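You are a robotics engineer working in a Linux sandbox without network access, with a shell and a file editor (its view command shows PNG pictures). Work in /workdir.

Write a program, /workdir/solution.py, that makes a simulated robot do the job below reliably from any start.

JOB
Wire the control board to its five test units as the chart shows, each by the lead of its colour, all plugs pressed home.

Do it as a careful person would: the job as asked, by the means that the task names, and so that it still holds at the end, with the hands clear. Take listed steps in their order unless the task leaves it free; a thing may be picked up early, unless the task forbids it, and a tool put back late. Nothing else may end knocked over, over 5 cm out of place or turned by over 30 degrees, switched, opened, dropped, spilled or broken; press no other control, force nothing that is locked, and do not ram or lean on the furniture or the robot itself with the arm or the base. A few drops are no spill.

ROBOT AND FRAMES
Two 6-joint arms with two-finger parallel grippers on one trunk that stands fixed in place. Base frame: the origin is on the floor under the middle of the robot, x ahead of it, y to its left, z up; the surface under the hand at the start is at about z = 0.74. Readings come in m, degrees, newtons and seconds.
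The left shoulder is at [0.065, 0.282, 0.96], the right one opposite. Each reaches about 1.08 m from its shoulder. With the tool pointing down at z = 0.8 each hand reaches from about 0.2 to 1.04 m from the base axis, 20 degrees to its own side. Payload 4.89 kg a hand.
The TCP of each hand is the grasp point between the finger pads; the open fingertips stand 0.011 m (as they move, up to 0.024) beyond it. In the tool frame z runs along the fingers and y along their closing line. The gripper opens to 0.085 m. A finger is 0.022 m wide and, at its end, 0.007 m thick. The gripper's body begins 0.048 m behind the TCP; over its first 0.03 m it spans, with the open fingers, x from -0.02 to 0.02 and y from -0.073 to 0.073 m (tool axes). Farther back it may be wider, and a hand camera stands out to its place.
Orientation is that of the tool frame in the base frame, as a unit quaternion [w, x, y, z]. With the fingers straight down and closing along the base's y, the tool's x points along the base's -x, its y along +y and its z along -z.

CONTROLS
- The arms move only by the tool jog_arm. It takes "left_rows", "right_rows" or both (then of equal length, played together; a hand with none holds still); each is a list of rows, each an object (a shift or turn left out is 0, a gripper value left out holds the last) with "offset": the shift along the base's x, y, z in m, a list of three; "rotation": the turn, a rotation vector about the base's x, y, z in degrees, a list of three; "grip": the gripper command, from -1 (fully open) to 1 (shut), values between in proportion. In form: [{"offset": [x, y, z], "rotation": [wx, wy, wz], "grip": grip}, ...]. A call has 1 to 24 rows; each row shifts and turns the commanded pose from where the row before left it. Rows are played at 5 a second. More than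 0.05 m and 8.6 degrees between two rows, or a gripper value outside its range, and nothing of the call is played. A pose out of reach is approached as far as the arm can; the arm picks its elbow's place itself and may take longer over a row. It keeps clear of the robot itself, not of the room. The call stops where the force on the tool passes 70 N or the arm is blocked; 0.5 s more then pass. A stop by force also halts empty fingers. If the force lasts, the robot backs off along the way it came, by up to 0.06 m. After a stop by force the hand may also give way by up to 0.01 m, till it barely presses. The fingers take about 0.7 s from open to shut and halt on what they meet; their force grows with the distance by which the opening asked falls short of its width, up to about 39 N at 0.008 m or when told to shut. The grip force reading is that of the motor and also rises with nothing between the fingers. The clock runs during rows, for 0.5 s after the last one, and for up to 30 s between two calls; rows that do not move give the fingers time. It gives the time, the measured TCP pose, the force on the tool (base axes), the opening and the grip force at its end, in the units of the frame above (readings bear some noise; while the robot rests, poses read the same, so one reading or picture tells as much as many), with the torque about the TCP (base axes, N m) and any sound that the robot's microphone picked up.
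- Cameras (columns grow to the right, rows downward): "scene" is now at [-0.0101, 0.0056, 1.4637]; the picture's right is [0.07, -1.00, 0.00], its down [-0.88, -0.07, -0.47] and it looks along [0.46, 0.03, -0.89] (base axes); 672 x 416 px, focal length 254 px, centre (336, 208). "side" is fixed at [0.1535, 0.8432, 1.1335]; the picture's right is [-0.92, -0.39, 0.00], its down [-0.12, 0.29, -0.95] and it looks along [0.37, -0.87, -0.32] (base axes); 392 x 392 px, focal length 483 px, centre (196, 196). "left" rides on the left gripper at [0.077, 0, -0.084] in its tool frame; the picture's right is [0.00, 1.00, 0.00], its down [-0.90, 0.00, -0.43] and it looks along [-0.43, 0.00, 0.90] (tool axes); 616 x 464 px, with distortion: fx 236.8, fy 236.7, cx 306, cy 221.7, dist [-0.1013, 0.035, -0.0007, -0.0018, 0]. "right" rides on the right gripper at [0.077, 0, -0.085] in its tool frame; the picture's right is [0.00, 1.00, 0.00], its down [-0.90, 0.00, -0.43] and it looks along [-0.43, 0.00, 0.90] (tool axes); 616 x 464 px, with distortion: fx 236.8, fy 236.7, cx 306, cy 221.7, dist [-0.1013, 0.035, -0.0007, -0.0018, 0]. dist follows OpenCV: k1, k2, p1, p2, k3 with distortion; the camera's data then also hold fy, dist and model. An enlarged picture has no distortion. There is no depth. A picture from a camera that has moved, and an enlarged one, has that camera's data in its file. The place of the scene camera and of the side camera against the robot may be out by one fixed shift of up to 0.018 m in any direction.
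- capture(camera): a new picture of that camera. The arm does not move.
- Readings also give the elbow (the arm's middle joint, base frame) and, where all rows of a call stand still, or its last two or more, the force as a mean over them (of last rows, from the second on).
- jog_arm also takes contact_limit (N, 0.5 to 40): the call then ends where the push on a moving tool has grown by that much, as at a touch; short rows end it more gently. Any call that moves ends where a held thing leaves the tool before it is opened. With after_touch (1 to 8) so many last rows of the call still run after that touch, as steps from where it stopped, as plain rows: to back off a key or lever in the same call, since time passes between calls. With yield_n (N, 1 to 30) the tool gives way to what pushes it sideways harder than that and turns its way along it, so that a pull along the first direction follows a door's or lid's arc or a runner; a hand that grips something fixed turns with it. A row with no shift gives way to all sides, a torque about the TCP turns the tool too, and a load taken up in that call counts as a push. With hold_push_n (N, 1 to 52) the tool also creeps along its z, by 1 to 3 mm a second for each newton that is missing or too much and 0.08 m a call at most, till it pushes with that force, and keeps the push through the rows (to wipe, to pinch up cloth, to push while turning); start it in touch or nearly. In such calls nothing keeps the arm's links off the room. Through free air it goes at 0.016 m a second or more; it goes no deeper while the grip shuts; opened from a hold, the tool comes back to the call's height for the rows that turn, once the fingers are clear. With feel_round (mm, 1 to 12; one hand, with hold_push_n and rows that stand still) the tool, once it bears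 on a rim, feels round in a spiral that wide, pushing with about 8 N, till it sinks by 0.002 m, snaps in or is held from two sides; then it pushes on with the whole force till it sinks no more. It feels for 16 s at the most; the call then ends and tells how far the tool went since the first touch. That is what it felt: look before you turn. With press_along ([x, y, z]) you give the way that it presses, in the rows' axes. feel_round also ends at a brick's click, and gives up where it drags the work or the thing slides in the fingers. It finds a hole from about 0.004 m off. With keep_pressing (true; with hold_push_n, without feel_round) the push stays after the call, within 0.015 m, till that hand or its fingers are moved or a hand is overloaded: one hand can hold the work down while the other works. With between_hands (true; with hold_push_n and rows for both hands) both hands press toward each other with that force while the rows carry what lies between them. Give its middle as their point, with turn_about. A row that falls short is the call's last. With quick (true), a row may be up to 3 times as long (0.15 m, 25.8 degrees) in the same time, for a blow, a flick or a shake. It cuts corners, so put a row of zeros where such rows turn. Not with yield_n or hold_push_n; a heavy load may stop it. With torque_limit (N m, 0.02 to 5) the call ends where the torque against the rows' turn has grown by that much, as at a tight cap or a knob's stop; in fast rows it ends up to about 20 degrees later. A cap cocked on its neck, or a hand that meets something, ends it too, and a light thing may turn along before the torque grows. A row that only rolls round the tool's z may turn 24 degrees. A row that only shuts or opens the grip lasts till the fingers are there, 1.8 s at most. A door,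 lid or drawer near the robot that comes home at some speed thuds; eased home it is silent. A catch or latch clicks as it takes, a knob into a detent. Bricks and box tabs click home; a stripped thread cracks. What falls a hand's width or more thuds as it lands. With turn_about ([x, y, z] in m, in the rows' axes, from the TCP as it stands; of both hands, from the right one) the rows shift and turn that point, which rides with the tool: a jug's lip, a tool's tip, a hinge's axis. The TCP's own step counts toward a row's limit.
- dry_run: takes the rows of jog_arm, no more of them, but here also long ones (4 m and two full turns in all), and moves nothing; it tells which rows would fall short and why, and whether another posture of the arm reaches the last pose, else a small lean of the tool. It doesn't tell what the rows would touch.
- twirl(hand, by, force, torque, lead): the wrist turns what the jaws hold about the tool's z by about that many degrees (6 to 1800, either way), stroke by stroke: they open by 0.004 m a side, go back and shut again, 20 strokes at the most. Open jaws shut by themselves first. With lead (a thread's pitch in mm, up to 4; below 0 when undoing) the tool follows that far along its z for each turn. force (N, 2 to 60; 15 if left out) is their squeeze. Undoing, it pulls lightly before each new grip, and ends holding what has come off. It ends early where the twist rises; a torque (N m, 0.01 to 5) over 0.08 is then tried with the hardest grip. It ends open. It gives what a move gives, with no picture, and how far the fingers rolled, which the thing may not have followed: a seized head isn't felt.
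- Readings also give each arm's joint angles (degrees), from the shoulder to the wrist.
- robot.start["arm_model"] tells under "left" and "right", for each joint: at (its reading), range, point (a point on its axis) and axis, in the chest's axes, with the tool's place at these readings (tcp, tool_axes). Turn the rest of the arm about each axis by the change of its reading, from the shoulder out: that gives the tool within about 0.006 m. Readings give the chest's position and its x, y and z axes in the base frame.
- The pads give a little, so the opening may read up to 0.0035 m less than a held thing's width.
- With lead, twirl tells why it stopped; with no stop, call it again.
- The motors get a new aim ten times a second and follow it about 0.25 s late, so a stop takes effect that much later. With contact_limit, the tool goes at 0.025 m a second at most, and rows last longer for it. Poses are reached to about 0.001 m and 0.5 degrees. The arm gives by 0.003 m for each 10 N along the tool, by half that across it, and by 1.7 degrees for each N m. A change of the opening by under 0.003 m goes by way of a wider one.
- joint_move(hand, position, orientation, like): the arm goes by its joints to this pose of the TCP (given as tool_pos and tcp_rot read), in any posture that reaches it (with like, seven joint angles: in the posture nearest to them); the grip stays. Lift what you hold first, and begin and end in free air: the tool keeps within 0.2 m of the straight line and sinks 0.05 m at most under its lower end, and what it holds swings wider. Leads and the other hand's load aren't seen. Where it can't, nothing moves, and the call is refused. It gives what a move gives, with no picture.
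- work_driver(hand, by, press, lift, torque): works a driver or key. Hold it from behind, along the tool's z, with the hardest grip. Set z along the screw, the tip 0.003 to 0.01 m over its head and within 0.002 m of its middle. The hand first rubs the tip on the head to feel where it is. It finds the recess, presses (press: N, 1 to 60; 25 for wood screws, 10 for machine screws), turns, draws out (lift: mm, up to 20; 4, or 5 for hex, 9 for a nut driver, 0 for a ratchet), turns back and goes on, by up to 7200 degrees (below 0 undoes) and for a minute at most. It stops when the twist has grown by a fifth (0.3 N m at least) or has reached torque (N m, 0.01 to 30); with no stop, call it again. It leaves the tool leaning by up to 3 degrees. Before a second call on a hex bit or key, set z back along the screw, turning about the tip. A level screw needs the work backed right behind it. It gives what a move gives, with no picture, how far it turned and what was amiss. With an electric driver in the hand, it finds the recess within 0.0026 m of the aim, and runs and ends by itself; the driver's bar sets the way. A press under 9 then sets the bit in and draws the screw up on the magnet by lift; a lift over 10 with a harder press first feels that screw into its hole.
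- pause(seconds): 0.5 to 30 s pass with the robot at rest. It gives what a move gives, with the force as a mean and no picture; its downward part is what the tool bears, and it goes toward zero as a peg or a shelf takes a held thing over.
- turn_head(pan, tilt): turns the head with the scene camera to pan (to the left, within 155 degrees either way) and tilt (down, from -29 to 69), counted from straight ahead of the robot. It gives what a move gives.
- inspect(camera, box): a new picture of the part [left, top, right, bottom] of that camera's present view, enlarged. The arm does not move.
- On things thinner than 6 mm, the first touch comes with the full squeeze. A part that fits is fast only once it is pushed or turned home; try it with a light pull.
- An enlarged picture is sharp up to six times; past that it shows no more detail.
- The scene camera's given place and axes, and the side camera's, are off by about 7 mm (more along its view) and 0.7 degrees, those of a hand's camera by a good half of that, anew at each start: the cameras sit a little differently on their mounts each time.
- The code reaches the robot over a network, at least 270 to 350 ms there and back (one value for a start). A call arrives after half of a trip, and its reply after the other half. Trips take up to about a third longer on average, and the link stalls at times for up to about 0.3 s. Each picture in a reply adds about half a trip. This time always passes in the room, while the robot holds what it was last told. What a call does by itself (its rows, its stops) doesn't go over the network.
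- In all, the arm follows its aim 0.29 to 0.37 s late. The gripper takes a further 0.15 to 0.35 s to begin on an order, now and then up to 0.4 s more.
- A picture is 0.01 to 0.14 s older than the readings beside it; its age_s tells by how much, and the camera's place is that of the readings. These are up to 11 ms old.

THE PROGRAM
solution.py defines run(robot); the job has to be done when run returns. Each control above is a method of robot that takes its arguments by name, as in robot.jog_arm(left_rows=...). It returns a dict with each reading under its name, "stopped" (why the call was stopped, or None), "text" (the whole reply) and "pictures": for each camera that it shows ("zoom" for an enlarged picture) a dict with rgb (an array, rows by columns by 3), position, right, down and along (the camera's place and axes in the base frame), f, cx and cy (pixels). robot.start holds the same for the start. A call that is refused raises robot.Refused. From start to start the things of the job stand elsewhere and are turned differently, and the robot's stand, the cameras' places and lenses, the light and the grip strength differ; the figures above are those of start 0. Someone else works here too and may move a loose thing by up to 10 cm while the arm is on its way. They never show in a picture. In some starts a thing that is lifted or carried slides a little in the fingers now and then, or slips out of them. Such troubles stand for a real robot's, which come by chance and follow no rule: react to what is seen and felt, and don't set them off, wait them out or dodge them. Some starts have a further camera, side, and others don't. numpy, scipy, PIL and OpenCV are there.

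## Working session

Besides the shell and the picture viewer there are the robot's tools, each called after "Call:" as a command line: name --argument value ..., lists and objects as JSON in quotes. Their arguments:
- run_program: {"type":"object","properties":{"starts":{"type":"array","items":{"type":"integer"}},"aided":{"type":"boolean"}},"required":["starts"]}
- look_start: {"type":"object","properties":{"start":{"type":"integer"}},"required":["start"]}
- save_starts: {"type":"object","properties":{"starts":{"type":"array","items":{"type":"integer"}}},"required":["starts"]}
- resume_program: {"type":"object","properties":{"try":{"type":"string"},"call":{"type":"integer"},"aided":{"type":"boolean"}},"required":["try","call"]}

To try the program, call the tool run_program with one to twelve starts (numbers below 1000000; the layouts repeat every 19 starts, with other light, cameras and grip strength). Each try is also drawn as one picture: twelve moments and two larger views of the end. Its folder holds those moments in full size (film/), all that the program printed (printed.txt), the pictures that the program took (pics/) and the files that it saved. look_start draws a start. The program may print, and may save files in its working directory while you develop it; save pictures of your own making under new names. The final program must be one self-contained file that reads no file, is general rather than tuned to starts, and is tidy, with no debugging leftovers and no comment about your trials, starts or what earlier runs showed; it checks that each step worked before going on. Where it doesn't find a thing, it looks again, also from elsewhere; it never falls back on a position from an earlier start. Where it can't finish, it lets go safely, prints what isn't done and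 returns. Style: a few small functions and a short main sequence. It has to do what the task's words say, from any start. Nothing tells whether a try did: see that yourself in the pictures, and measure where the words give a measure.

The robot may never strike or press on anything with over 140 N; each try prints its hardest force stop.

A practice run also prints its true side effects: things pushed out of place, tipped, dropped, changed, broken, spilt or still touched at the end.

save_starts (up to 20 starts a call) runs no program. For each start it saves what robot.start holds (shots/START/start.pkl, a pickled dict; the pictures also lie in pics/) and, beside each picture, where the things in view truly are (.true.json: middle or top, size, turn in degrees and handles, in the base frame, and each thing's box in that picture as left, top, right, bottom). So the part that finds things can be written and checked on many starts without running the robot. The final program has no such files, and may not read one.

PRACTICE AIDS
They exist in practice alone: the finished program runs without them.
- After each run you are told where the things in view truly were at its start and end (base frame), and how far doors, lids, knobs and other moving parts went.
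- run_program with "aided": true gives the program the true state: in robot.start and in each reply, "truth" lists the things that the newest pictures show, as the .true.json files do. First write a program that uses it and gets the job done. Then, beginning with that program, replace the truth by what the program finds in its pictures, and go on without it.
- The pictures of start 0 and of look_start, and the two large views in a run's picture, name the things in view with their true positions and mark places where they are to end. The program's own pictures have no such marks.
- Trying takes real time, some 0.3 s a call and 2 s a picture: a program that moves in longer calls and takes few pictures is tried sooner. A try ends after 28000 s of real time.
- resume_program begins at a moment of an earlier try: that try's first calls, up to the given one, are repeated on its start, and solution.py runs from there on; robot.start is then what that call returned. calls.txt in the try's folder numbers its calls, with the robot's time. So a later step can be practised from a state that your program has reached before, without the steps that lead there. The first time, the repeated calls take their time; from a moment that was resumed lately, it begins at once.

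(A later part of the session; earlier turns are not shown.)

```bash
cd /workdir && cat ev.py | head -60; cat src/dev.py; ls runs/013_start13; python3 ev.py 013_start13 2>&1 | tail -120
```

```text
import sys,re
# condensed event list: python3 ev.py RUN [from to]
run=sys.argv[1]; a=int(sys.argv[2]) if len(sys.argv)>2 else 0; b=int(sys.argv[3]) if len(sys.argv)>3 else 10**9
n=0; out=[]; pic=0; t=0
for l in open(f'runs/{run}/detail.txt'):
    raw=l=l.rstrip()
    m=re.match(r'  #(\d+) (.*)',l)
    if m:
        n=int(m[1]); r=m[2]
        if r.startswith('pic'): pic=int(r.split()[1])
        if not a<=n<=b: continue
        h=re.search(r'heard: (.*?)( stopped| hardest|$)',r)
        if h and h[1]!='snap': out.append(f'<{h[1]}#{n}>')
        if 'stopped in' in r and 'feel_round' not in r and 'contact_limit' not in r: out.append(f'<STOP#{n} {r[r.index("stopped in"):][:90]}>')
        continue
    if not a<=n<=b: continue
    l=re.sub(r' cpu [\d.]+','',l); l=re.sub(r'(\d\.\d{3})\d',r'\1',l); l=re.sub(r'(?<!\d)0\.(?=\d)','.',l); l=re.sub(r' +',' ',l).replace('[ ','[').replace('. ',' ').replace('.]',']')
    if l.startswith('= plug_spots'): out.append(f'\n#{n}')
    elif l.startswith('= fit_plug'):
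        q=float(re.search(r' q(-?[\d.]+)',l)[1]); e=re.search(r'ERR \[(.*?)\]',l); e=max(abs(float(x)) for x in e[1].split()) if e else 99
        out.append('x' if q<0.55 and e>12 else f'| p{pic}'+l[10:l.index(' q')]+f' q{q} e{e:.0f}')
    elif l.startswith('= grip_to'): out.append(l[10]+':'+re.sub(r'Grip| |\(|\)','',l[14:]))
    elif l.startswith('pick_up right'): out.append('R')
    elif l.startswith('= fit_again'): out.append(f'| ag{pic}'+re.sub(r' ERR.*','',l[l.index(' q'):]))
    elif l.startswith('= fit_held'): out.append(f'h{pic}'+l[l.index(' q'):].replace(' ERR ','').replace(' dtilt ','t') if not out[-1].startswith(f'h{pic} ') else 'alt'+l[l.index(' q'):].split()[0][1:])
    elif l.startswith('= press_home'): out.append('in:'+l.split()[2])
    elif l.startswith('= standing'): o,q=[float(x) for x in re.findall(r'-?[\d.]+(?:e-\d+)?',raw[14:raw.index('cpu')])][:2]; out.append(f'{o*1e3:.1f}/{q:.2f}'+(f'p{pic}' if q<0.16 or o>0.0014 else ''))
    elif l.startswith(('>>>','lay_down','unplug','check_seated','take_seated','sweep')): out.append('>>'+l.split(': ')[-1][:34] if l[0]=='>' else l.split()[0].upper())
print(' '.join(out))
# ---- development only
import pickle, sys, builtins
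np.set_printoptions(precision=4, suppress=True, linewidth=200)
LOG = []
import time
CAP, WALL, T0 = 800, 2700, time.time()
class Cap(BaseException): pass
TAG = ['']
DETAIL = open('detail.txt', 'w', buffering=1)
def note(*a):
    builtins.print(*a, file=DETAIL)
class Spy:
    def __init__(s, robot):
        s.robot = robot; s.start = robot.start; s.Refused = robot.Refused; s.last = robot.start; s.truth = None; s.n = 0; s.hands = {}
    def __getattr__(s, name):
        f = getattr(s.robot, name)
        def call(**k):
            if s.n > CAP or time.time() - T0 > WALL: raise Cap(f'CAP {s.n} {time.time() - T0:.0f}s')
            r = f(**k); s.n += 1
            H = 'right' if 'right_rows' in k or k.get('camera') == 'right' else 'left'
            if 'left_tool_pos' in r:
                s.last = r
                known = ('time_s', 'left_', 'right_', 'chest', 'head pan', 'left joints', 'right joints')
                extra = [l for l in r['text'].split('\n') if l and not l.startswith(known)]
                note(f"  #{s.n} t={r['time_s']} {H[0].upper()}", len(k.get(H + '_rows', [])), {a: b for a, b in k.items() if 'rows' not in a} or '', r[H + '_tool_pos'],
                     tool_angles(Rotation.from_quat(np.roll(r[H + '_tcp_rot'], -1)).as_matrix()).round(0), 'F', r[H + '_force'], 'gap', r[H + '_finger_gap'], r['stopped'] or '', *extra)
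            if name == 'dry_run' and 'would fall short' in r['text']:
                note(f"  #{s.n} dry", r['text'][:200])
            if name == 'inspect':
                p = dict(r['pictures']['zoom']); p['rgb'] = cv2.imencode('.png', p['rgb'])[1]
                s.truth = r.get('truth'); h = s.hands[H]
                LOG.append(dict(tag=TAG[0], cam=k['camera'], pic=p, n=s.n, truth=s.truth, err=h.camera_error, white=h.white,
                                r={a.replace(H, 'left'): b for a, b in s.last.items() if a.startswith(H + '_') or a == 'time_s'}))
                with open('log.pkl', 'ab') as o: pickle.dump(LOG[-1], o)
                note(f"  #{s.n} pic {len(LOG) - 1} {TAG[0]}")
            return r
        return call

import builtins, time, traceback
EVENTS = []
def print(*a, file=None):
    if file is None: EVENTS.append(' '.join(map(str, a))); file = DETAIL; a = ('>>>',) + a
    builtins.print(*a, file=file)
SPY = []
def _angs(p):
    y, pi, r = Rotation.from_matrix(p.axes).as_euler('ZYX', degrees=True); return np.array([y, pi, (r + 90) % 180 - 90]).round(0)
def _err(p):
    T = [t for t in (SPY[0].truth or []) if t['name'] == p.colour + ' plug']
    if not T: return ''
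    t = min(T, key=lambda t: np.linalg.norm(t['centre'] - p.centre))
    tilt = np.degrees(np.arccos(abs(p.axes[2, 0])))
    return f"ERR {((p.centre - t['centre']) * 1e3).round(1)} dtilt {tilt - t['tilt']:.0f}"
def _show(v):
    if isinstance(v, Plug): return f"{v.colour}{v.centre.round(4)}{_angs(v)} q{v.quality:.2f}"
    if isinstance(v, Grip): return f"Grip({v.face},{v.skew},{v.slant},{v.depth})"
    if isinstance(v, (tuple, list)): return '(' + ', '.join(_show(x) for x in v) + ')'
    if isinstance(v, np.ndarray): return str(v.round(4).tolist() if v.ndim > 1 else v.round(4)) if v.shape != (3, 3) else 'axes' + str(tool_angles(v).round(0))
    if isinstance(v, Hand): return v.name
    if isinstance(v, (Bench, View)): return ''
    return str(v)
def _wrap(name, tag=True):
    f = globals()[name]
    def g(*a, **k):
        old = TAG[0]
        col = [x if isinstance(x, str) else x.colour for x in a if isinstance(x, (str, Plug))]
        if tag: TAG[0] = name + ' ' + ''.join(col[:1]); note(name, *[_show(x) for x in a], k or '')
        t0 = time.process_time()
        try: r = f(*a, **k)
        finally: TAG[0] = old
        note('=', name, _show(r), _err(r) if isinstance(r, Plug) and r.centre[2] > 0.5 else '', f'cpu {time.process_time() - t0:.1f}')
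        with open('res.pkl', 'ab') as o:
            pickle.dump((name, len(LOG), [vars(x) if isinstance(x, (Plug, Grip)) else x for x in (*a, r) if not isinstance(x, (Hand, Bench, View, list, tuple))]), o)
        return r
    globals()[name] = g
for _n in 'plug_spots measure_plug grip_to_seat grip_to_move pick_up draw_clear measure_held sweep_mouth press_home let_go lay_down take_seated unplug check_seated'.split(): _wrap(_n)
for _n in 'fit_plug fit_again fit_held_plug standing_out adjust'.split(): _wrap(_n, False)
_run, _init, _binit = run, Hand.__init__, Bench.__init__
def _hinit(s, robot, name):
    _init(s, robot, name); SPY[0].hands[name] = s
def _bi(s, wiring):
    _binit(s, wiring); pickle.dump((wiring, SPY[0].hands['left'].white), open('wiring.pkl', 'wb'))
Hand.__init__ = _hinit; Bench.__init__ = _bi
def run(robot):
    SPY.append(Spy(robot))
    try: _run(SPY[0])
    except Cap as e: EVENTS.append(str(e))
    except Exception: EVENTS.append(traceback.format_exc()[-600:])
    builtins.print(f"t={SPY[0].last['time_s']} calls={SPY[0].n} wall={time.time() - T0:.0f}", '; '.join(e.replace(' lead: the', ':')[-300:] for e in dict.fromkeys(EVENTS))[:600])
calls.txt
detail.txt
film
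film.png
log.pkl
pics
printed.txt
res.pkl
solution.py
wiring.pkl

#48 | p23 red[.269 -.126 .747][127 1 2] q1.27 e2 s:0,0,37,.005 | ag24 q1.26 h25 q1.00[-.6 -1 -1.8]t21 alt.53 >>the plug cannot be seated as it is LAY_DOWN 
#79 | p29 red[.232 -.104 .749][153 10 -88] q0.91 e1 s:270,0,37,.007 | ag30 q1.09 h31 q.84[.1 -0 -2.6]t6 alt.61 in:True 
#108 | p35 red[.251 -.022 .751][-171 16 18] q0.94 e1 s:0,0,37,.007 | ag36 q1.05 h37 q.99[-.2 -.7 -0 ]t2 alt.39 in:True 
#139 | p41 brown[.341 -.076 .748 ][43 1 1] q1.33 e2 s:180,0,43,.005 | ag42 q1.39 h43 q1.03[-.2 .2 -3 ]t15 alt.56 >>the plug cannot be seated as it is LAY_DOWN 
#173 | p47 brown[.386 -.099 .747][83 -0 -2] q1.08 e2 s:None s:None | p49 brown[.239 -.115 .747][130 -0 -1] q1.31 e1 s:180,0,31,.005 | ag50 q1.26 h51 q1.05[-1 -.4 1.8]t1 alt.45 in:True 
#209 | p55 brown[.386 -.029 .753][-116 23 39] q0.85 e1 s:0,-8,43,.007 | ag56 q.97 >>the plug is not square between the LAY_DOWN 
#234 | p60 brown[.258 -.029 .755][-157 23 -10] q0.84 e1 s:180,-8,37,.007 | ag61 q.94 h62 q.96[-.9 -.6 -.8]t20 alt.46 >>the plug cannot be seated as it is LAY_DOWN UNPLUG TAKE_SEATED <pop#266> h63 q1.15[-.4 -.9 1.1]t2 alt.45 in:True 
#282 | p67 brown[.280 .023 .750][-173 16 1] q0.83 e1 s:0,8,37,.007 | ag68 q1.21 h69 q.94[-.6 -.6 .9]t-1 alt.40 in:True 
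#311 | p73 white[.322 .182 .748][91 4 -9] q0.77 e3 s:0,0,37,.005 | ag74 q.94 h75 q.86[.7 -.6 -1.4]t1 alt.39 in:True 
#344 | p79 white[.337 .012 .748][130 3 -9] q0.91 e2 s:None s:None m:0,0,55,.005 R | ag80 q.90 >>the plug cannot be seated as it is LAY_DOWN 
#368 | p84 white[.263 -.149 .748][-156 8 5] q0.89 e3 s:0,0,37,.007 R | ag85 q.80 h86 q.90[-.9 -.1 1.3]t1 alt.52 in:True 
#398 | p90 yellow[.276 .345 .747][58 -0 -3] q1.25 e2 s:0,0,31,.005 | ag91 q.93 h92 q.97[-.4 -.6 -.8]t1 alt.60 in:False h93 q.99[-.5 -.6 -.2]t1 alt.52 SWEEP_MOUTH in:False h94 q.99[-.4 0 1 ]t1 alt.51 SWEEP_MOUTH in:True 
#453 | p98 yellow[.302 -.018 .750][-161 13 -90] q0.73 e1 s:None s:None m:270,0,43,.005 R | ag99 q.97 >>the plug cannot be seated as it is LAY_DOWN 
#475 | p103 yellow[.247 -.036 .755][-158 4 -15] q0.93 e2 s:0,8,37,.007 R | ag104 q.80 h105 q1.00[-1 .5 .5]t-1 alt.52 in:True 
#505 | p109 blue[.283 -.058 .748 ][-148 -0 1] q1.11 e2 s:180,0,49,.005 | ag110 q1.13 h111 q1.13[.6 -.7 -2.1]t8 alt.68 in:False h112 q1.26[.3 .1 -2.2]t7 alt.68 SWEEP_MOUTH in:False h113 q1.16[-.1 -.7 -1.4]t8 alt.64 >>the plug cannot be seated as it is LAY_DOWN 
#552 | p117 blue[.328 -.023 .746][158 -7 -38] q0.86 e2 s:None s:None | p119 blue[.262 -.098 .746][-163 -3 0] q0.94 e2 s:0,0,43,.005 | ag120 q1.08 h121 q1.14[0 -0 -.1]t1 alt.66 in:True 
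#587 | p125 blue[.308 -.027 .751 ][-148 16 86] q0.91 e1 s:270,8,37,.007 R | ag126 q1.04 h127 q.78[.2 -1.3 .9]t0 alt.39 in:False h128 q.99[.1 -1.1 .6]t1 alt.53 SWEEP_MOUTH in:False h129 q.91[-.3 -.8 -.5]t4 alt.63 SWEEP_MOUTH in:False >>the plug did not go in LAY_DOWN 
#638 | p133 blue[.248 -.109 .747][-155 5 -88] q0.98 e1 s:270,0,43,.005 R | ag134 q.97 h135 q1.10[.2 .2 -2.5]t5 alt.77 <snap stops so far: 1, the#661> in:True CHECK_SEATED -1.4/0.46 -2.0/0.08p137 -2.4/0.07p138 -2.4/0.07p139 -2.2/0.37 -2.2/-0.05p141 9.6/-0.03p142 -1.2/-0.12p143 -1.8/0.56 -0.4/0.56 -1.4/0.13p146 -1.0/0.24 1.8/0.41p148 0.0/0.72 -1.6/0.60 TAKE_SEATED in:False TAKE_SEATED in:False TAKE_SEATED >>the seated plug is out of reach >>>>> All five leads are plugged in.
```

View /workdir/runs/013_start13/film.png

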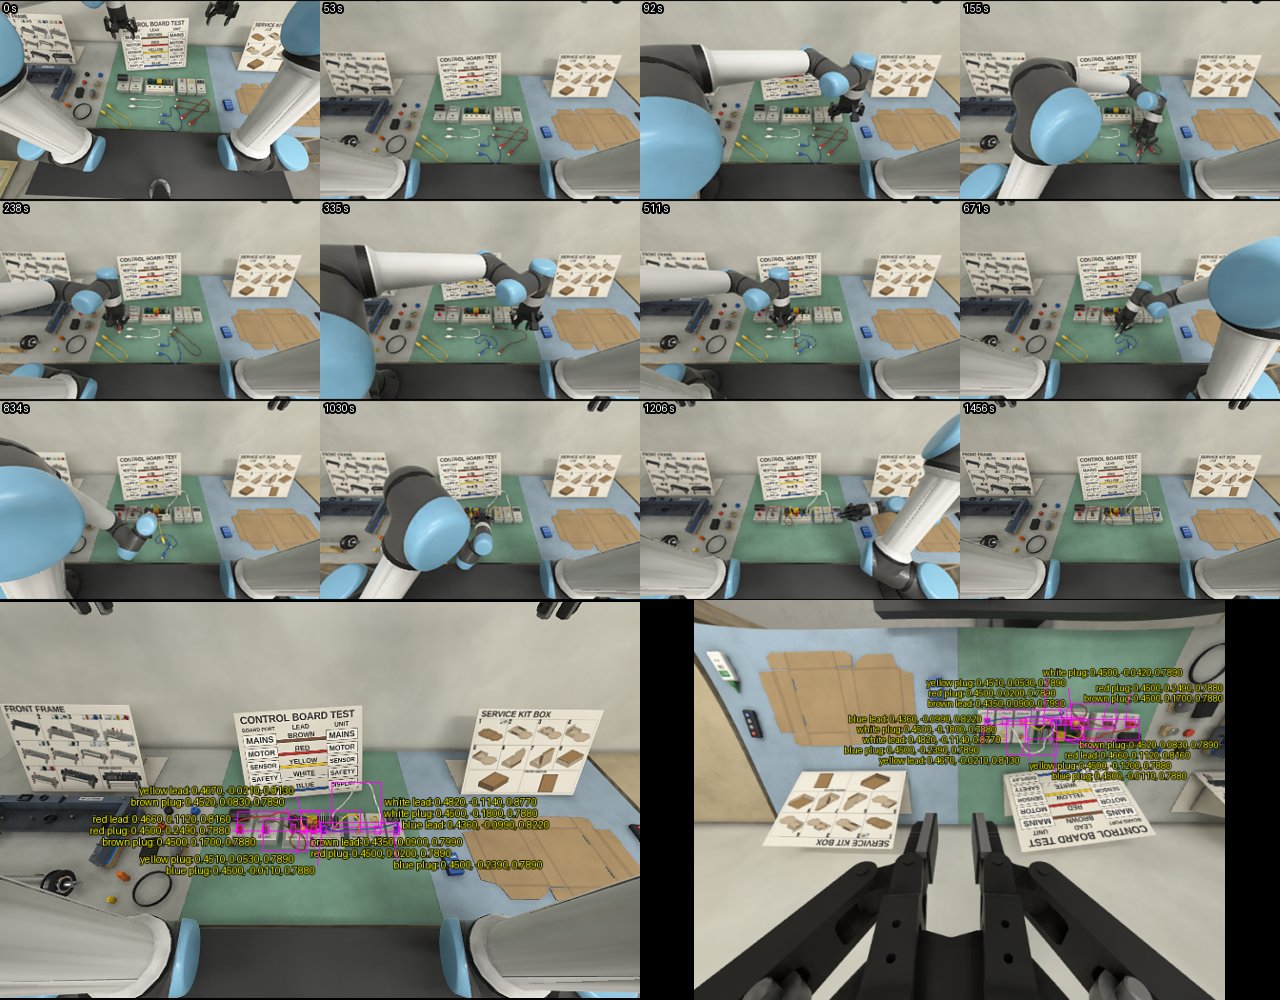

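```bash
cd /workdir && grep -n -E "^  #(65[0-9]|66[0-4]) " runs/013_start13/detail.txt | cut -c1-330; echo; awk '/^check_seated/{f=1} f' runs/013_start13/detail.txt | grep -v " pic " | tail -42 | cut -c1-300
```

```text
977:  #650 t=1307.6 R 2 {'contact_limit': 7} [0.2639, -0.1047, 0.765] [ 25. -47.   0.] F [0.3, -0.1, -0.3] gap 0.024  stops so far: 1, the hardest at 70 N
978:  #651 t=1309.0 R 2 {'contact_limit': 7} [0.2628, -0.103, 0.7642] [ 24. -47.   0.] F [-0.7, -1.1, 1.4] gap 0.0242  stops so far: 1, the hardest at 70 N
979:  #652 t=1310.9 R 2  [0.2629, -0.1029, 0.7645] [ 24. -47.  -0.] F [-0.1, 0.5, 1.8] gap 0.0131  stops so far: 1, the hardest at 70 N
980:  #653 t=1312.7 R 4  [0.2624, -0.1014, 0.8616] [ 24. -47.  -0.] F [0.0, -0.8, -0.9] gap 0.0131  stops so far: 1, the hardest at 70 N
982:  #655 t=1316.4 R 11  [0.3214, -0.2139, 0.8824] [ 90. -15.   0.] F [0.2, -0.7, -0.2] gap 0.0131  stops so far: 1, the hardest at 70 N
984:  #656 pic 135 measure_held blue
988:  #658 t=1322.1 R 10  [0.4473, -0.2763, 0.8344] [90. 42. -0.] F [-0.7, 0.9, -1.1] gap 0.0128  stops so far: 1, the hardest at 70 N
989:  #659 t=1324.4 R 2 {'contact_limit': 7} [0.4506, -0.2581, 0.8155] [90. 42.  0.] F [-0.5, 0.1, -0.2] gap 0.0128  stops so far: 1, the hardest at 70 N
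990:  #660 t=1325.8 R 2 {'contact_limit': 7} [0.4506, -0.259, 0.8165] [90. 41.  0.] F [-0.1, 0.3, -0.1] gap 0.0128  stops so far: 1, the hardest at 70 N
992:  #661 t=1330.0 R 5 {'hold_push_n': 16, 'feel_round': 6, 'press_along': [0, 0, -1]} [0.4503, -0.2585, 0.8037] [91. 43. -0.] F [-0.5, 1.0, 1.7] gap 0.0128 stopped in row 5 (right hand): it sank and bears again, or is held from two sides; the commanded pose is now the measured one the right tool went since the first touch: [0.
995:  #662 t=1331.8 R 2  [0.4503, -0.2585, 0.8038] [91. 43.  0.] F [0.1, -0.4, 0.4] gap 0.0222  stops so far: 1, the hardest at 70 N
996:  #663 t=1333.9 R 5  [0.4506, -0.3683, 0.9203] [91. 43.  0.] F [-0.1, -0.5, 0.4] gap 0.0222  stops so far: 1, the hardest at 70 N
999:  #664 t=1337.8 R 14  [0.4497, -0.3326, 1.3821] [-0.  0.  0.] F [-0.9, 0.1, 0.3] gap 0.0222  stops so far: 1, the hardest at 70 N

= standing_out (0.0, 0.7197439626702886)  cpu 0.1
  #693 t=1375.3 L 3  [0.3511, 0.251, 0.9582] [-0. 12.  0.] F [-0.1, 0.2, 0.3] gap 0.0211  stops so far: 1, the hardest at 70 N
= standing_out (-0.0016000000000000458, 0.6034501906916201)  cpu 0.1
take_seated left  (white, unit) 
  #695 t=1377.5 L 2  [0.3512, 0.251, 0.9583] [-0. 12.  0.] F [-0.1, -0.1, -0.8] gap 0.0211  stops so far: 1, the hardest at 70 N
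  #696 t=1381.7 L 16  [0.382, -0.1807, 0.8238] [ 0. 35. -0.] F [-0.4, 0.0, 0.0] gap 0.0211  stops so far: 1, the hardest at 70 N
  #697 t=1385.2 L 3 {'contact_limit': 7} [0.4362, -0.1803, 0.808] [-0. 35. -0.] F [-0.4, -0.7, 1.0] gap 0.0211  stops so far: 1, the hardest at 70 N
  #698 t=1386.7 L 2 {'contact_limit': 7} [0.436, -0.1801, 0.8062] [-0. 35. -0.] F [-1.4, -0.1, -1.1] gap 0.0211  stops so far: 1, the hardest at 70 N
  #699 t=1388.5 L 2  [0.4359, -0.1802, 0.8062] [-0. 35. -0.] F [0.7, -0.3, -0.2] gap 0.0132  stops so far: 1, the hardest at 70 N
= take_seated white[-0.0018 -0.      0.0227][ -0. -55.   0.] q0.00  cpu 0.0
press_home left 
  #700 t=1400.7 L 5 {'hold_push_n': 16, 'feel_round': 6, 'press_along': [0, 0, -1]} [0.4344, -0.1793, 0.8056] [ 0. 38. -2.] F [-0.3, -0.1, 0.4] gap 0.0128 stopped in row 5 (left hand): it sank and bears again, or is held from two sides; the commanded pose is now the measured one the left tool went s
= press_home False  cpu 0.0
let_go left 
  #701 t=1402.6 L 2  [0.4344, -0.1793, 0.8056] [ 0. 38. -2.] F [-0.5, 0.2, 0.0] gap 0.0219  stops so far: 1, the hardest at 70 N
  #702 t=1404.6 L 5  [0.3381, -0.1756, 0.9325] [ 0. 38. -2.] F [-0.4, -0.2, -0.1] gap 0.0219  stops so far: 1, the hardest at 70 N
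= let_go None  cpu 0.0
take_seated left  (white, port) 
  #703 t=1406.1 L 2  [0.3374, -0.1766, 0.9393] [ 0. 38. -2.] F [-0.7, -0.5, 0.1] gap 0.0219  stops so far: 1, the hardest at 70 N
  #704 t=1407.5 L 2  [0.3374, -0.1766, 0.9393] [ 0. 38. -2.] F [0.3, -1.0, 0.1] gap 0.0219  stops so far: 1, the hardest at 70 N
  #705 t=1410.4 L 9  [0.3855, -0.0429, 0.8252] [ 0. 35. -0.] F [-0.7, 0.2, 0.9] gap 0.0219  stops so far: 1, the hardest at 70 N
  #706 t=1413.8 L 3 {'contact_limit': 7} [0.433, -0.0431, 0.8061] [ 0. 35. -0.] F [-2.1, -0.2, 1.0] gap 0.0219  stops so far: 1, the hardest at 70 N
  #707 t=1415.2 L 2 {'contact_limit': 7} [0.4363, -0.0443, 0.8066] [ 0. 35. -0.] F [-2.0, 0.7, 1.3] gap 0.0226  stops so far: 1, the hardest at 70 N
  #708 t=1418.0 L 2  [0.4363, -0.0433, 0.8072] [-0. 35.  1.] F [-3.2, 4.5, 2.7] gap 0.0143  stops so far: 1, the hardest at 70 N
= take_seated white[-0.0018  0.      0.0227][ -0. -55.   0.] q0.00  cpu 0.0
press_home left 
  #709 t=1435.7 L 5 {'hold_push_n': 16, 'feel_round': 6, 'press_along': [0, 0, -1]} [0.4306, -0.039, 0.8106] [ 2. 36. -1.] F [-0.9, -5.9, 9.8] gap 0.0143  the left tool went since the first touch: [-0.0058, 0.0044, 0.0033] stops so far: 1, the hardest at 70 N
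= press_home False  cpu 0.1
let_go left 
  #710 t=1438.3 L 2  [0.43, -0.0404, 0.8109] [ 2. 36. -1.] F [-2.1, -1.8, 0.2] gap 0.0223  stops so far: 1, the hardest at 70 N
  #711 t=1440.4 L 5  [0.3341, -0.0384, 0.9335] [ 2. 36. -0.] F [0.3, 0.0, 0.8] gap 0.0227  stops so far: 1, the hardest at 70 N
= let_go None  cpu 0.0
take_seated left  (brown, port) 
  #712 t=1441.9 L 2  [0.3349, -0.0381, 0.9404] [ 2. 36. -0.] F [1.2, 0.8, -1.0] gap 0.0227  stops so far: 1, the hardest at 70 N
  #713 t=1444.0 L 2  [0.3349, -0.0381, 0.9405] [ 2. 36. -0.] F [0.5, 0.8, -0.2] gap 0.0251  stops so far: 1, the hardest at 70 N
  #714 t=1446.9 L 9  [0.3844, 0.0863, 0.8246] [ 0. 35.  0.] F [-0.3, -0.4, -0.4] gap 0.0251  stops so far: 1, the hardest at 70 N
  #715 t=1450.2 L 3 {'contact_limit': 7} [0.4308, 0.084, 0.8096] [-1. 35.  0.] F [-2.3, 1.7, 2.2] gap 0.0251 stopped in row 3 (left hand): the force on the tool changed by as much as was asked; the commanded pose now lies on the row's line, as far along as the tool got stops so far: 1, the hardest a
  #716 t=1452.5 L 6  [0.34, 0.0862, 0.9395] [-0. 35.  0.] F [-1.1, -0.3, -1.0] gap 0.0241  stops so far: 1, the hardest at 70 N
>>> brown lead: the seated plug is out of reach
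= check_seated None  cpu 2.0
  #717 t=1456.3 L 14  [0.449, 0.3268, 1.3794] [ 0.  0. -0.] F [-0.2, 0.1, 0.1] gap 0.0241  stops so far: 1, the hardest at 70 N
>>> All five leads are plugged in.
```

```bash
cd /workdir && for s in 8 9 10 12 14; do echo "== $s"; python3 ev.py 013_start$s; done
```

```text
== 8

#48 | p23 red[.354 -.170 .746][83 1 -4] q1.12 e1 s:0,0,37,.005 | ag24 q1.22 h25 q.99[-0 .4 .2]t1 alt.53 in:True 
#76 | p29 red[.355 -.128 .746][-129 -1 -2] q1.29 e1 s:180,0,43,.005 | ag30 q1.24 h31 q1.14[0 .5 -2.5]t1 alt.49 in:True 
#103 | p35 brown[.381 .016 .747][108 4 -3] q1.03 e2 s:0,0,43,.005 | ag36 q1.23 h37 q1.05[-.3 1.1 -2.5]t1 alt.43 in:True 
#130 | p41 brown[.429 .063 .752][-111 6 78] q0.87 e1 s:270,32,43,.005 | ag42 q1.03 h43 q.50[.1 1.2 .4]t-2 alt.39 in:True 
#156 | p47 white[.384 .169 .747][85 4 -6] q0.89 e2 s:0,0,37,.005 | ag48 q.98 h49 q.83[-.3 -.2 -3.3]t-0 alt.37 in:True 
#187 | p53 white[.411 .085 .747][144 9 5] q0.79 e2 s:0,-8,49,.003 R | ag54 q1.15 h55 q.92[.4 -.2 -1.4]t3 alt.44 in:True 
#213 | p59 yellow[.375 .356 .746][61 -0 -3] q1.17 e1 s:180,0,37,.005 | ag60 q.94 h61 q.84[-1.3 .6 1.8]t-1 alt.45 in:True 
#242 | p65 yellow[.293 .022 .750][-172 4 -36] q0.86 e1 s:180,16,37,.002 R | ag66 q.93 h67 q1.07[-.8 .8 -.1]t0 alt.55 in:True 
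#270 | p71 blue[.328 .044 .746][64 -1 -2] q1.23 e1 s:0,0,37,.005 | ag72 q1.12 h73 q.92[-.6 .9 .6]t1 alt.52 in:True 
#297 | p77 blue[.334 .029 .745][158 -2 -88] q0.97 e1 s:270,0,49,.005 R | ag78 q1.00 h79 q.90[-.4 -1.1 -.8]t9 alt.58 in:True CHECK_SEATED 1.4/0.03p80 0.8/0.10p81 1.2/0.05p82 0.0/0.16p83 0.0/0.36 -0.6/0.34 0.2/0.63 0.2/0.67 -0.2/0.60 0.0/0.66 1.4/0.72 2.0/0.57p91 TAKE_SEATED in:False TAKE_SEATED in:False >>>>> All five leads are plugged in.
== 9

#48 | p23 red[.259 -.030 .747][91 3 -1] q1.08 e1 s:0,0,37,.005 | ag24 q1.20 h25 q1.02[-.1 -.1 -1.3]t1 alt.59 in:True 
#77 | p29 red[.289 -.028 .747][166 -1 -6] q1.04 e1 s:None s:0,0,43,.005 R | ag30 q1.15 h31 q1.10[0 .5 -1.6]t3 alt.44 in:True 
#109 | p37 brown[.369 -.097 .746][78 -0 2] q1.01 e0 s:180,-8,37,.002 | ag38 q1.27 h39 q1.04[-.6 .2 -1.4]t1 alt.45 in:False h40 q1.14[-.8 -.5 .3]t0 alt.58 SWEEP_MOUTH in:False h41 q1.17[-1.3 -.6 1.2]t-0 alt.56 SWEEP_MOUTH in:True 
#160 | p45 brown[.355 -.064 .746][-115 -1 1] q1.22 e1 s:None s:None m:0,8,55,.001 | ag46 q1.30 h47 q1.17[-.3 -.2 -.2]t5 alt.69 >>the plug cannot be seated as it is LAY_DOWN 
#185 | p51 brown[.273 -.004 .746][-154 0 2] q0.96 e1 s:0,0,43,.004 | ag52 q1.07 h53 q1.08[-.9 -0 -1.4]t1 alt.56 in:True 
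#216 | p57 white[.331 .184 .748][84 6 -7] q0.76 e2 s:180,0,37,.005 | ag58 q.90 h59 q.91[-.2 .1 -2.5]t-1 alt.44 in:True 
#245 | p63 white[.332 .001 .747][135 1 2] q0.88 e0 s:None s:None m:0,0,55,.005 R | ag64 q.78 h65 q.93[.3 .1 -2.8]t6 alt.44 >>the plug cannot be seated as it is LAY_DOWN 
#271 | p69 white[.252 -.141 .748][-161 7 5] q0.68 e3 s:0,0,37,.005 R | ag70 q.84 h71 q.82[.8 .4 -4.8]t3 alt.42 in:True 
#299 | p75 yellow[.286 .287 .747][83 -2 -8] q0.91 e1 s:0,0,37,.005 | ag76 q1.02 h77 q.89[-.7 -.1 -.8]t0 alt.51 in:True 
#327 | p81 yellow[.336 -.051 .750][-173 19 -83] q0.81 e1 s:None s:None m:270,0,43,.005 R | ag82 q1.00 >>the plug cannot be seated as it is LAY_DOWN 
#349 | p86 yellow[.248 -.036 .751][-179 2 -44] q0.78 e3 s:180,16,43,.002 R | ag87 q.80 h88 q.82[-1.2 -.2 2.5]t0 alt.55 in:False h89 q.74[-2 .4 4.2]t-2 alt.38 SWEEP_MOUTH in:True 
#389 | p93 blue[.289 .063 .747][103 2 -4] q0.9 e1 s:0,0,37,.005 | ag94 q1.07 h95 q1.02[-.7 .3 -1.5]t1 alt.56 in:True 
#420 | p99 blue[.301 -.022 .749][-143 19 1] q1.0 e1 s:0,0,37,.007 R | ag100 q1.03 h101 q1.01[-.8 .3 -0 ]t2 alt.54 in:True CHECK_SEATED -1.0/0.70 -0.8/0.24 -0.8/0.61 -2.0/0.19 -1.4/0.64 -0.6/0.51 -0.4/0.57 -0.8/0.62 -1.4/0.80 -1.2/0.68 >>>>> All five leads are plugged in.
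== 10

#48 | p23 red[.338 -.078 .746][74 0 4] q1.04 e1 s:0,0,37,.005 | ag24 q1.18 h25 q1.10[-.1 -0 -3.6]t2 alt.47 in:True 
#75 | p29 red[.364 -.047 .749 ][-170 0 -90] q0.93 e1 s:270,0,43,.004 | ag30 q1.15 h31 q.99[-.4 .5 -.9]t2 alt.60 in:True 
#102 | p35 brown[.375 .016 .747][102 1 -2] q1.0 e1 s:180,0,43,.005 | ag36 q1.22 h37 q1.09[-.3 -.4 -3.1]t12 alt.58 in:True 
#129 | p41 brown[.422 .045 .751][-115 11 76] q0.9 e0 s:270,32,43,.005 | ag42 q.98 h43 q.94[0 .5 -.6]t-1 alt.54 in:True 
#155 | p47 white[.381 .157 .748][83 4 -8] q0.84 e2 s:0,0,37,.005 | ag48 q.86 <STOP#169 stopped in row 4 (left hand): the held thing left the tool; the commanded pose is now the > >>the fingers missed the plug 
#173 | p52 white[.429 .151 .749][83 5 -8] q0.78 e3 s:None s:None | p54 white[.383 .160 .748][82 5 -8] q0.84 e2 s:0,0,37,.005 | ag55 q.86 h56 q.96[.2 -.3 -1.7]t-1 alt.54 in:True 
#207 x x x 
#222 | p68 white[.459 -.105 .755][112 37 -68] q0.61 e1 s:None s:None m:None m:None UNPLUG TAKE_SEATED <pop#233> h69 q.85[-.6 .1 -.1]t-0 alt.48 in:True 
#247 | p73 white[.411 -.183 .745][-88 -4 -5] q0.79 e1 s:0,0,49,.005 R | ag74 q.83 h75 q.94[-.2 .3 .1]t1 alt.47 in:True 
#276 | p79 yellow[.387 .346 .745][60 -2 -4] q1.19 e1 s:180,0,37,.005 | ag80 q.87 h81 q.95[.2 -.7 -2 ]t1 alt.52 in:True 
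#306 | p85 yellow[.386 .080 .747][150 -3 -30] q1.09 e2 s:None s:None m:180,8,55,-.001 R | ag86 q1.15 h87 q1.12[-.5 -.3 -.8]t6 alt.54 in:True 
#332 | p91 blue[.330 .149 .747][61 -3 -2] q1.23 e2 s:0,0,37,.005 | ag92 q1.02 h93 q.97[.2 -.5 -1.9]t1 alt.57 in:True 
#361 | p97 blue[.442 -.184 .747][-89 -1 6] q1.0 e1 s:None s:None m:None m:None UNPLUG TAKE_SEATED <pop#372> h98 q.87[-.8 -.6 -.1]t1 alt.52 in:True 
#386 | p102 blue[.338 -.056 .746][-141 -1 3] q1.14 e1 s:0,8,43,.002 R | ag103 q1.19 h104 q1.01[.4 -0 -1.6]t0 alt.61 in:True CHECK_SEATED -0.4/0.68 -0.4/0.21 0.2/0.38 8.4/0.20p108 -0.6/0.59 1.0/0.66 -0.8/0.55 -0.2/0.71 1.4/0.66 -0.2/0.70 TAKE_SEATED >>the seated plug is out of reach >>>>> All five leads are plugged in.
== 12

#48 | p23 red[.294 -.145 .747][83 1 -3] q1.06 e1 s:0,0,37,.005 | ag24 q1.19 h25 q.98[.9 .4 -3.5]t2 alt.47 in:False h26 q.91[.3 -.2 -4.1]t20 alt.50 >>the plug cannot be seated as it is LAY_DOWN 
#88 | p30 red[.372 -.128 .747][-25 0 -38] q1.37 e2 s:None s:180,24,37,.002 R | ag31 q.70 h32 q1.03[-1.2 -.8 -.9]t0 alt.55 in:True 
#130 | p36 red[.257 -.050 .749][122 3 -88] q1.08 e1 s:270,0,37,.005 | ag37 q1.06 h38 q.79[.5 0 -2.2]t1 alt.56 in:True 
#159 | p42 brown[.249 .013 .748][-174 3 -0] q1.06 e1 s:180,0,43,.005 | ag43 q1.34 h44 q.96[-1.5 -0 -.2]t16 alt.53 >>the plug cannot be seated as it is LAY_DOWN 
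#187 | p48 brown[.249 -.024 .748][156 5 0] q1.04 e0 s:0,0,37,.005 | ag49 q1.13 h50 q.97[-.2 .6 -1.8]t3 alt.40 in:False h51 q1.02[-.3 -.3 -0 ]t1 alt.44 SWEEP_MOUTH in:False h52 q1.02[-.2 .2 1.3]t1 alt.50 SWEEP_MOUTH in:True 
#235 | p56 brown[.324 .004 .750][-165 6 75] q1.05 e1 s:None s:None m:270,0,55,.005 | ag57 q1.29 >>the plug cannot be seated as it is LAY_DOWN 
#257 | p61 brown[.258 -.009 .753][-171 16 75] q0.84 e1 s:270,8,37,.007 | ag62 q.91 h63 q.61[0 .1 -.3]t0 alt.44 in:True 
#283 | p67 white[.321 .092 .748][108 5 4] q0.72 e3 s:0,0,43,.005 | ag68 q.83 h69 q.84[-.6 .4 -.6]t2 alt.41 in:True 
#312 | p73 white[.328 -.147 .750][-162 20 6] q0.66 e2 s:180,0,37,.007 R | ag74 q.79 h75 q.90[-1.9 .1 1.4]t-2 alt.56 in:True 
#339 | p79 yellow[.312 .337 .747 ][82 0 -9] q0.93 e1 s:0,0,37,.005 | ag80 q.75 h81 q1.00[.2 .1 -1.1]t0 alt.53 in:False h82 q1.01[-.1 -.1 -.9]t1 alt.50 SWEEP_MOUTH in:False h83 q1.00[-.4 -.4 -1.1]t2 alt.50 SWEEP_MOUTH in:False >>the plug did not go in LAY_DOWN 
#390 | p87 yellow[.368 -.119 .745][-25 -1 -4] q1.09 e0 s:None s:180,0,37,.005 R | ag88 q1.05 h89 q1.05[-.8 -.2 -1.7]t1 alt.55 in:False h90 q1.09[-1.4 -.2 -1.3]t1 alt.56 SWEEP_MOUTH in:True 
#443 | p94 yellow[.327 .155 .747][53 -2 20] q1.15 e2 s:0,-32,49,.002 R | ag95 q1.15 h96 q1.05[-1.4 .2 -.8]t5 alt.62 in:True 
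#481 | p100 blue[.282 -.007 .747][77 -2 -5] q0.96 e1 s:0,0,37,.005 | ag101 q1.07 h102 q.95[0 .5 -1.8]t1 alt.50 in:True 
#512 | p106 blue[.400 -.135 .746][-100 -1 -84] q0.96 e1 s:None s:None m:None m:None UNPLUG TAKE_SEATED <pop#524> h107 q.85[-.4 .1 .4]t2 alt.48 in:True 
#538 | p111 blue[.237 .061 .745][-179 -1 4] q0.91 e1 s:0,0,37,.005 R | ag112 q1.05 h113 q1.12[-.6 .4 -1 ]t1 alt.60 in:True CHECK_SEATED -2.8/-0.60p114 -3.0/-0.60p115 -1.6/-0.60p116 9.0/0.07p117 9.0/0.07p118 -0.6/0.24 -1.0/0.44 -1.4/0.15p121 -1.0/0.54 -0.2/0.40 -1.6/0.58 1.2/0.58 -0.6/0.71 -0.8/0.52 TAKE_SEATED >>the hand did not get through >>>>> All five leads are plugged in.
== 14

#48 | p23 red[.272 -.145 .746][78 0 3] q1.06 e1 s:0,0,37,.005 | ag24 q1.27 h25 q1.05[1.1 -.2 -4 ]t1 alt.52 in:True 
#79 | p29 red[.281 -.145 .746][-140 -1 1] q1.26 e1 s:None s:0,0,43,.005 R | ag30 q1.23 h31 q1.22[.8 -.6 -2.4]t0 alt.49 in:True 
#114 | p35 brown[.323 -.020 .747][97 1 -2] q1.02 e2 s:0,0,43,.005 | ag36 q1.46 h37 q1.29[.3 -0 -1.1]t0 alt.63 in:True 
#144 | p41 brown[.368 .003 .750][-121 11 89] q1.15 e1 s:None s:None m:270,16,43,.003 | ag42 q.98 >>the plug cannot be seated as it is LAY_DOWN 
#166 | p46 brown[.274 -.013 .752][-129 1 90] q1.01 e1 s:270,0,37,.007 | ag47 q1.22 h48 q.71[.3 -.8 -4 ]t2 alt.38 in:True 
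#196 | p52 white[.308 .168 .749][74 1 -3] q0.93 e3 s:0,0,37,.005 | ag53 q.96 h54 q.77[.7 .5 -1.9]t0 alt.34 in:True 
#226 | p58 white[.24 -.037 .750][-179 -3 -89] q0.66 e1 s:None s:None m:270,0,43,.005 R | ag59 q.89 >>the plug cannot be seated as it is LAY_DOWN 
#249 | p63 white[.242 -.138 .748][-143 0 -37] q0.84 e1 s:180,24,37,.003 R | ag64 q.85 h65 q.94[.4 .3 -2.5]t1 alt.53 in:True 
#277 | p69 yellow[.310 .304 .748][111 5 -4] q0.92 e3 s:0,0,43,.005 | ag70 q1.12 h71 q1.06[.2 .4 .1]t1 alt.53 in:True 
#307 | p75 yellow[.340 .003 .749 ][-157 -1 38] q0.86 e1 s:None s:None m:0,-16,55,.001 R | ag76 q1.07 h77 q1.16[-.1 0 .4]t3 alt.63 in:True 
#336 | p81 blue[.264 .089 .747][95 -0 -9] q1.02 e1 s:180,0,37,.005 | ag82 q1.15 h83 q.94[.4 -.1 -1.6]t0 alt.47 in:True 
#367 | p87 blue[.255 -.172 .747][-148 7 3] q1.17 e1 s:0,0,43,.005 R | ag88 q.88 h89 q.94[.2 -.9 -1.7]t2 alt.55 in:True CHECK_SEATED 7.4/-0.57p90 7.8/-0.57p91 9.8/-0.58p92 5.2/0.05p93 5.2/0.06p94 -1.6/0.32 -1.2/0.66 -1.2/0.29 -1.4/0.63 -1.2/0.57 -1.6/0.61 -0.8/0.63 -1.2/0.35 -1.4/0.50 TAKE_SEATED >>the hand did not get through >>>>> All five leads are plugged in.
```

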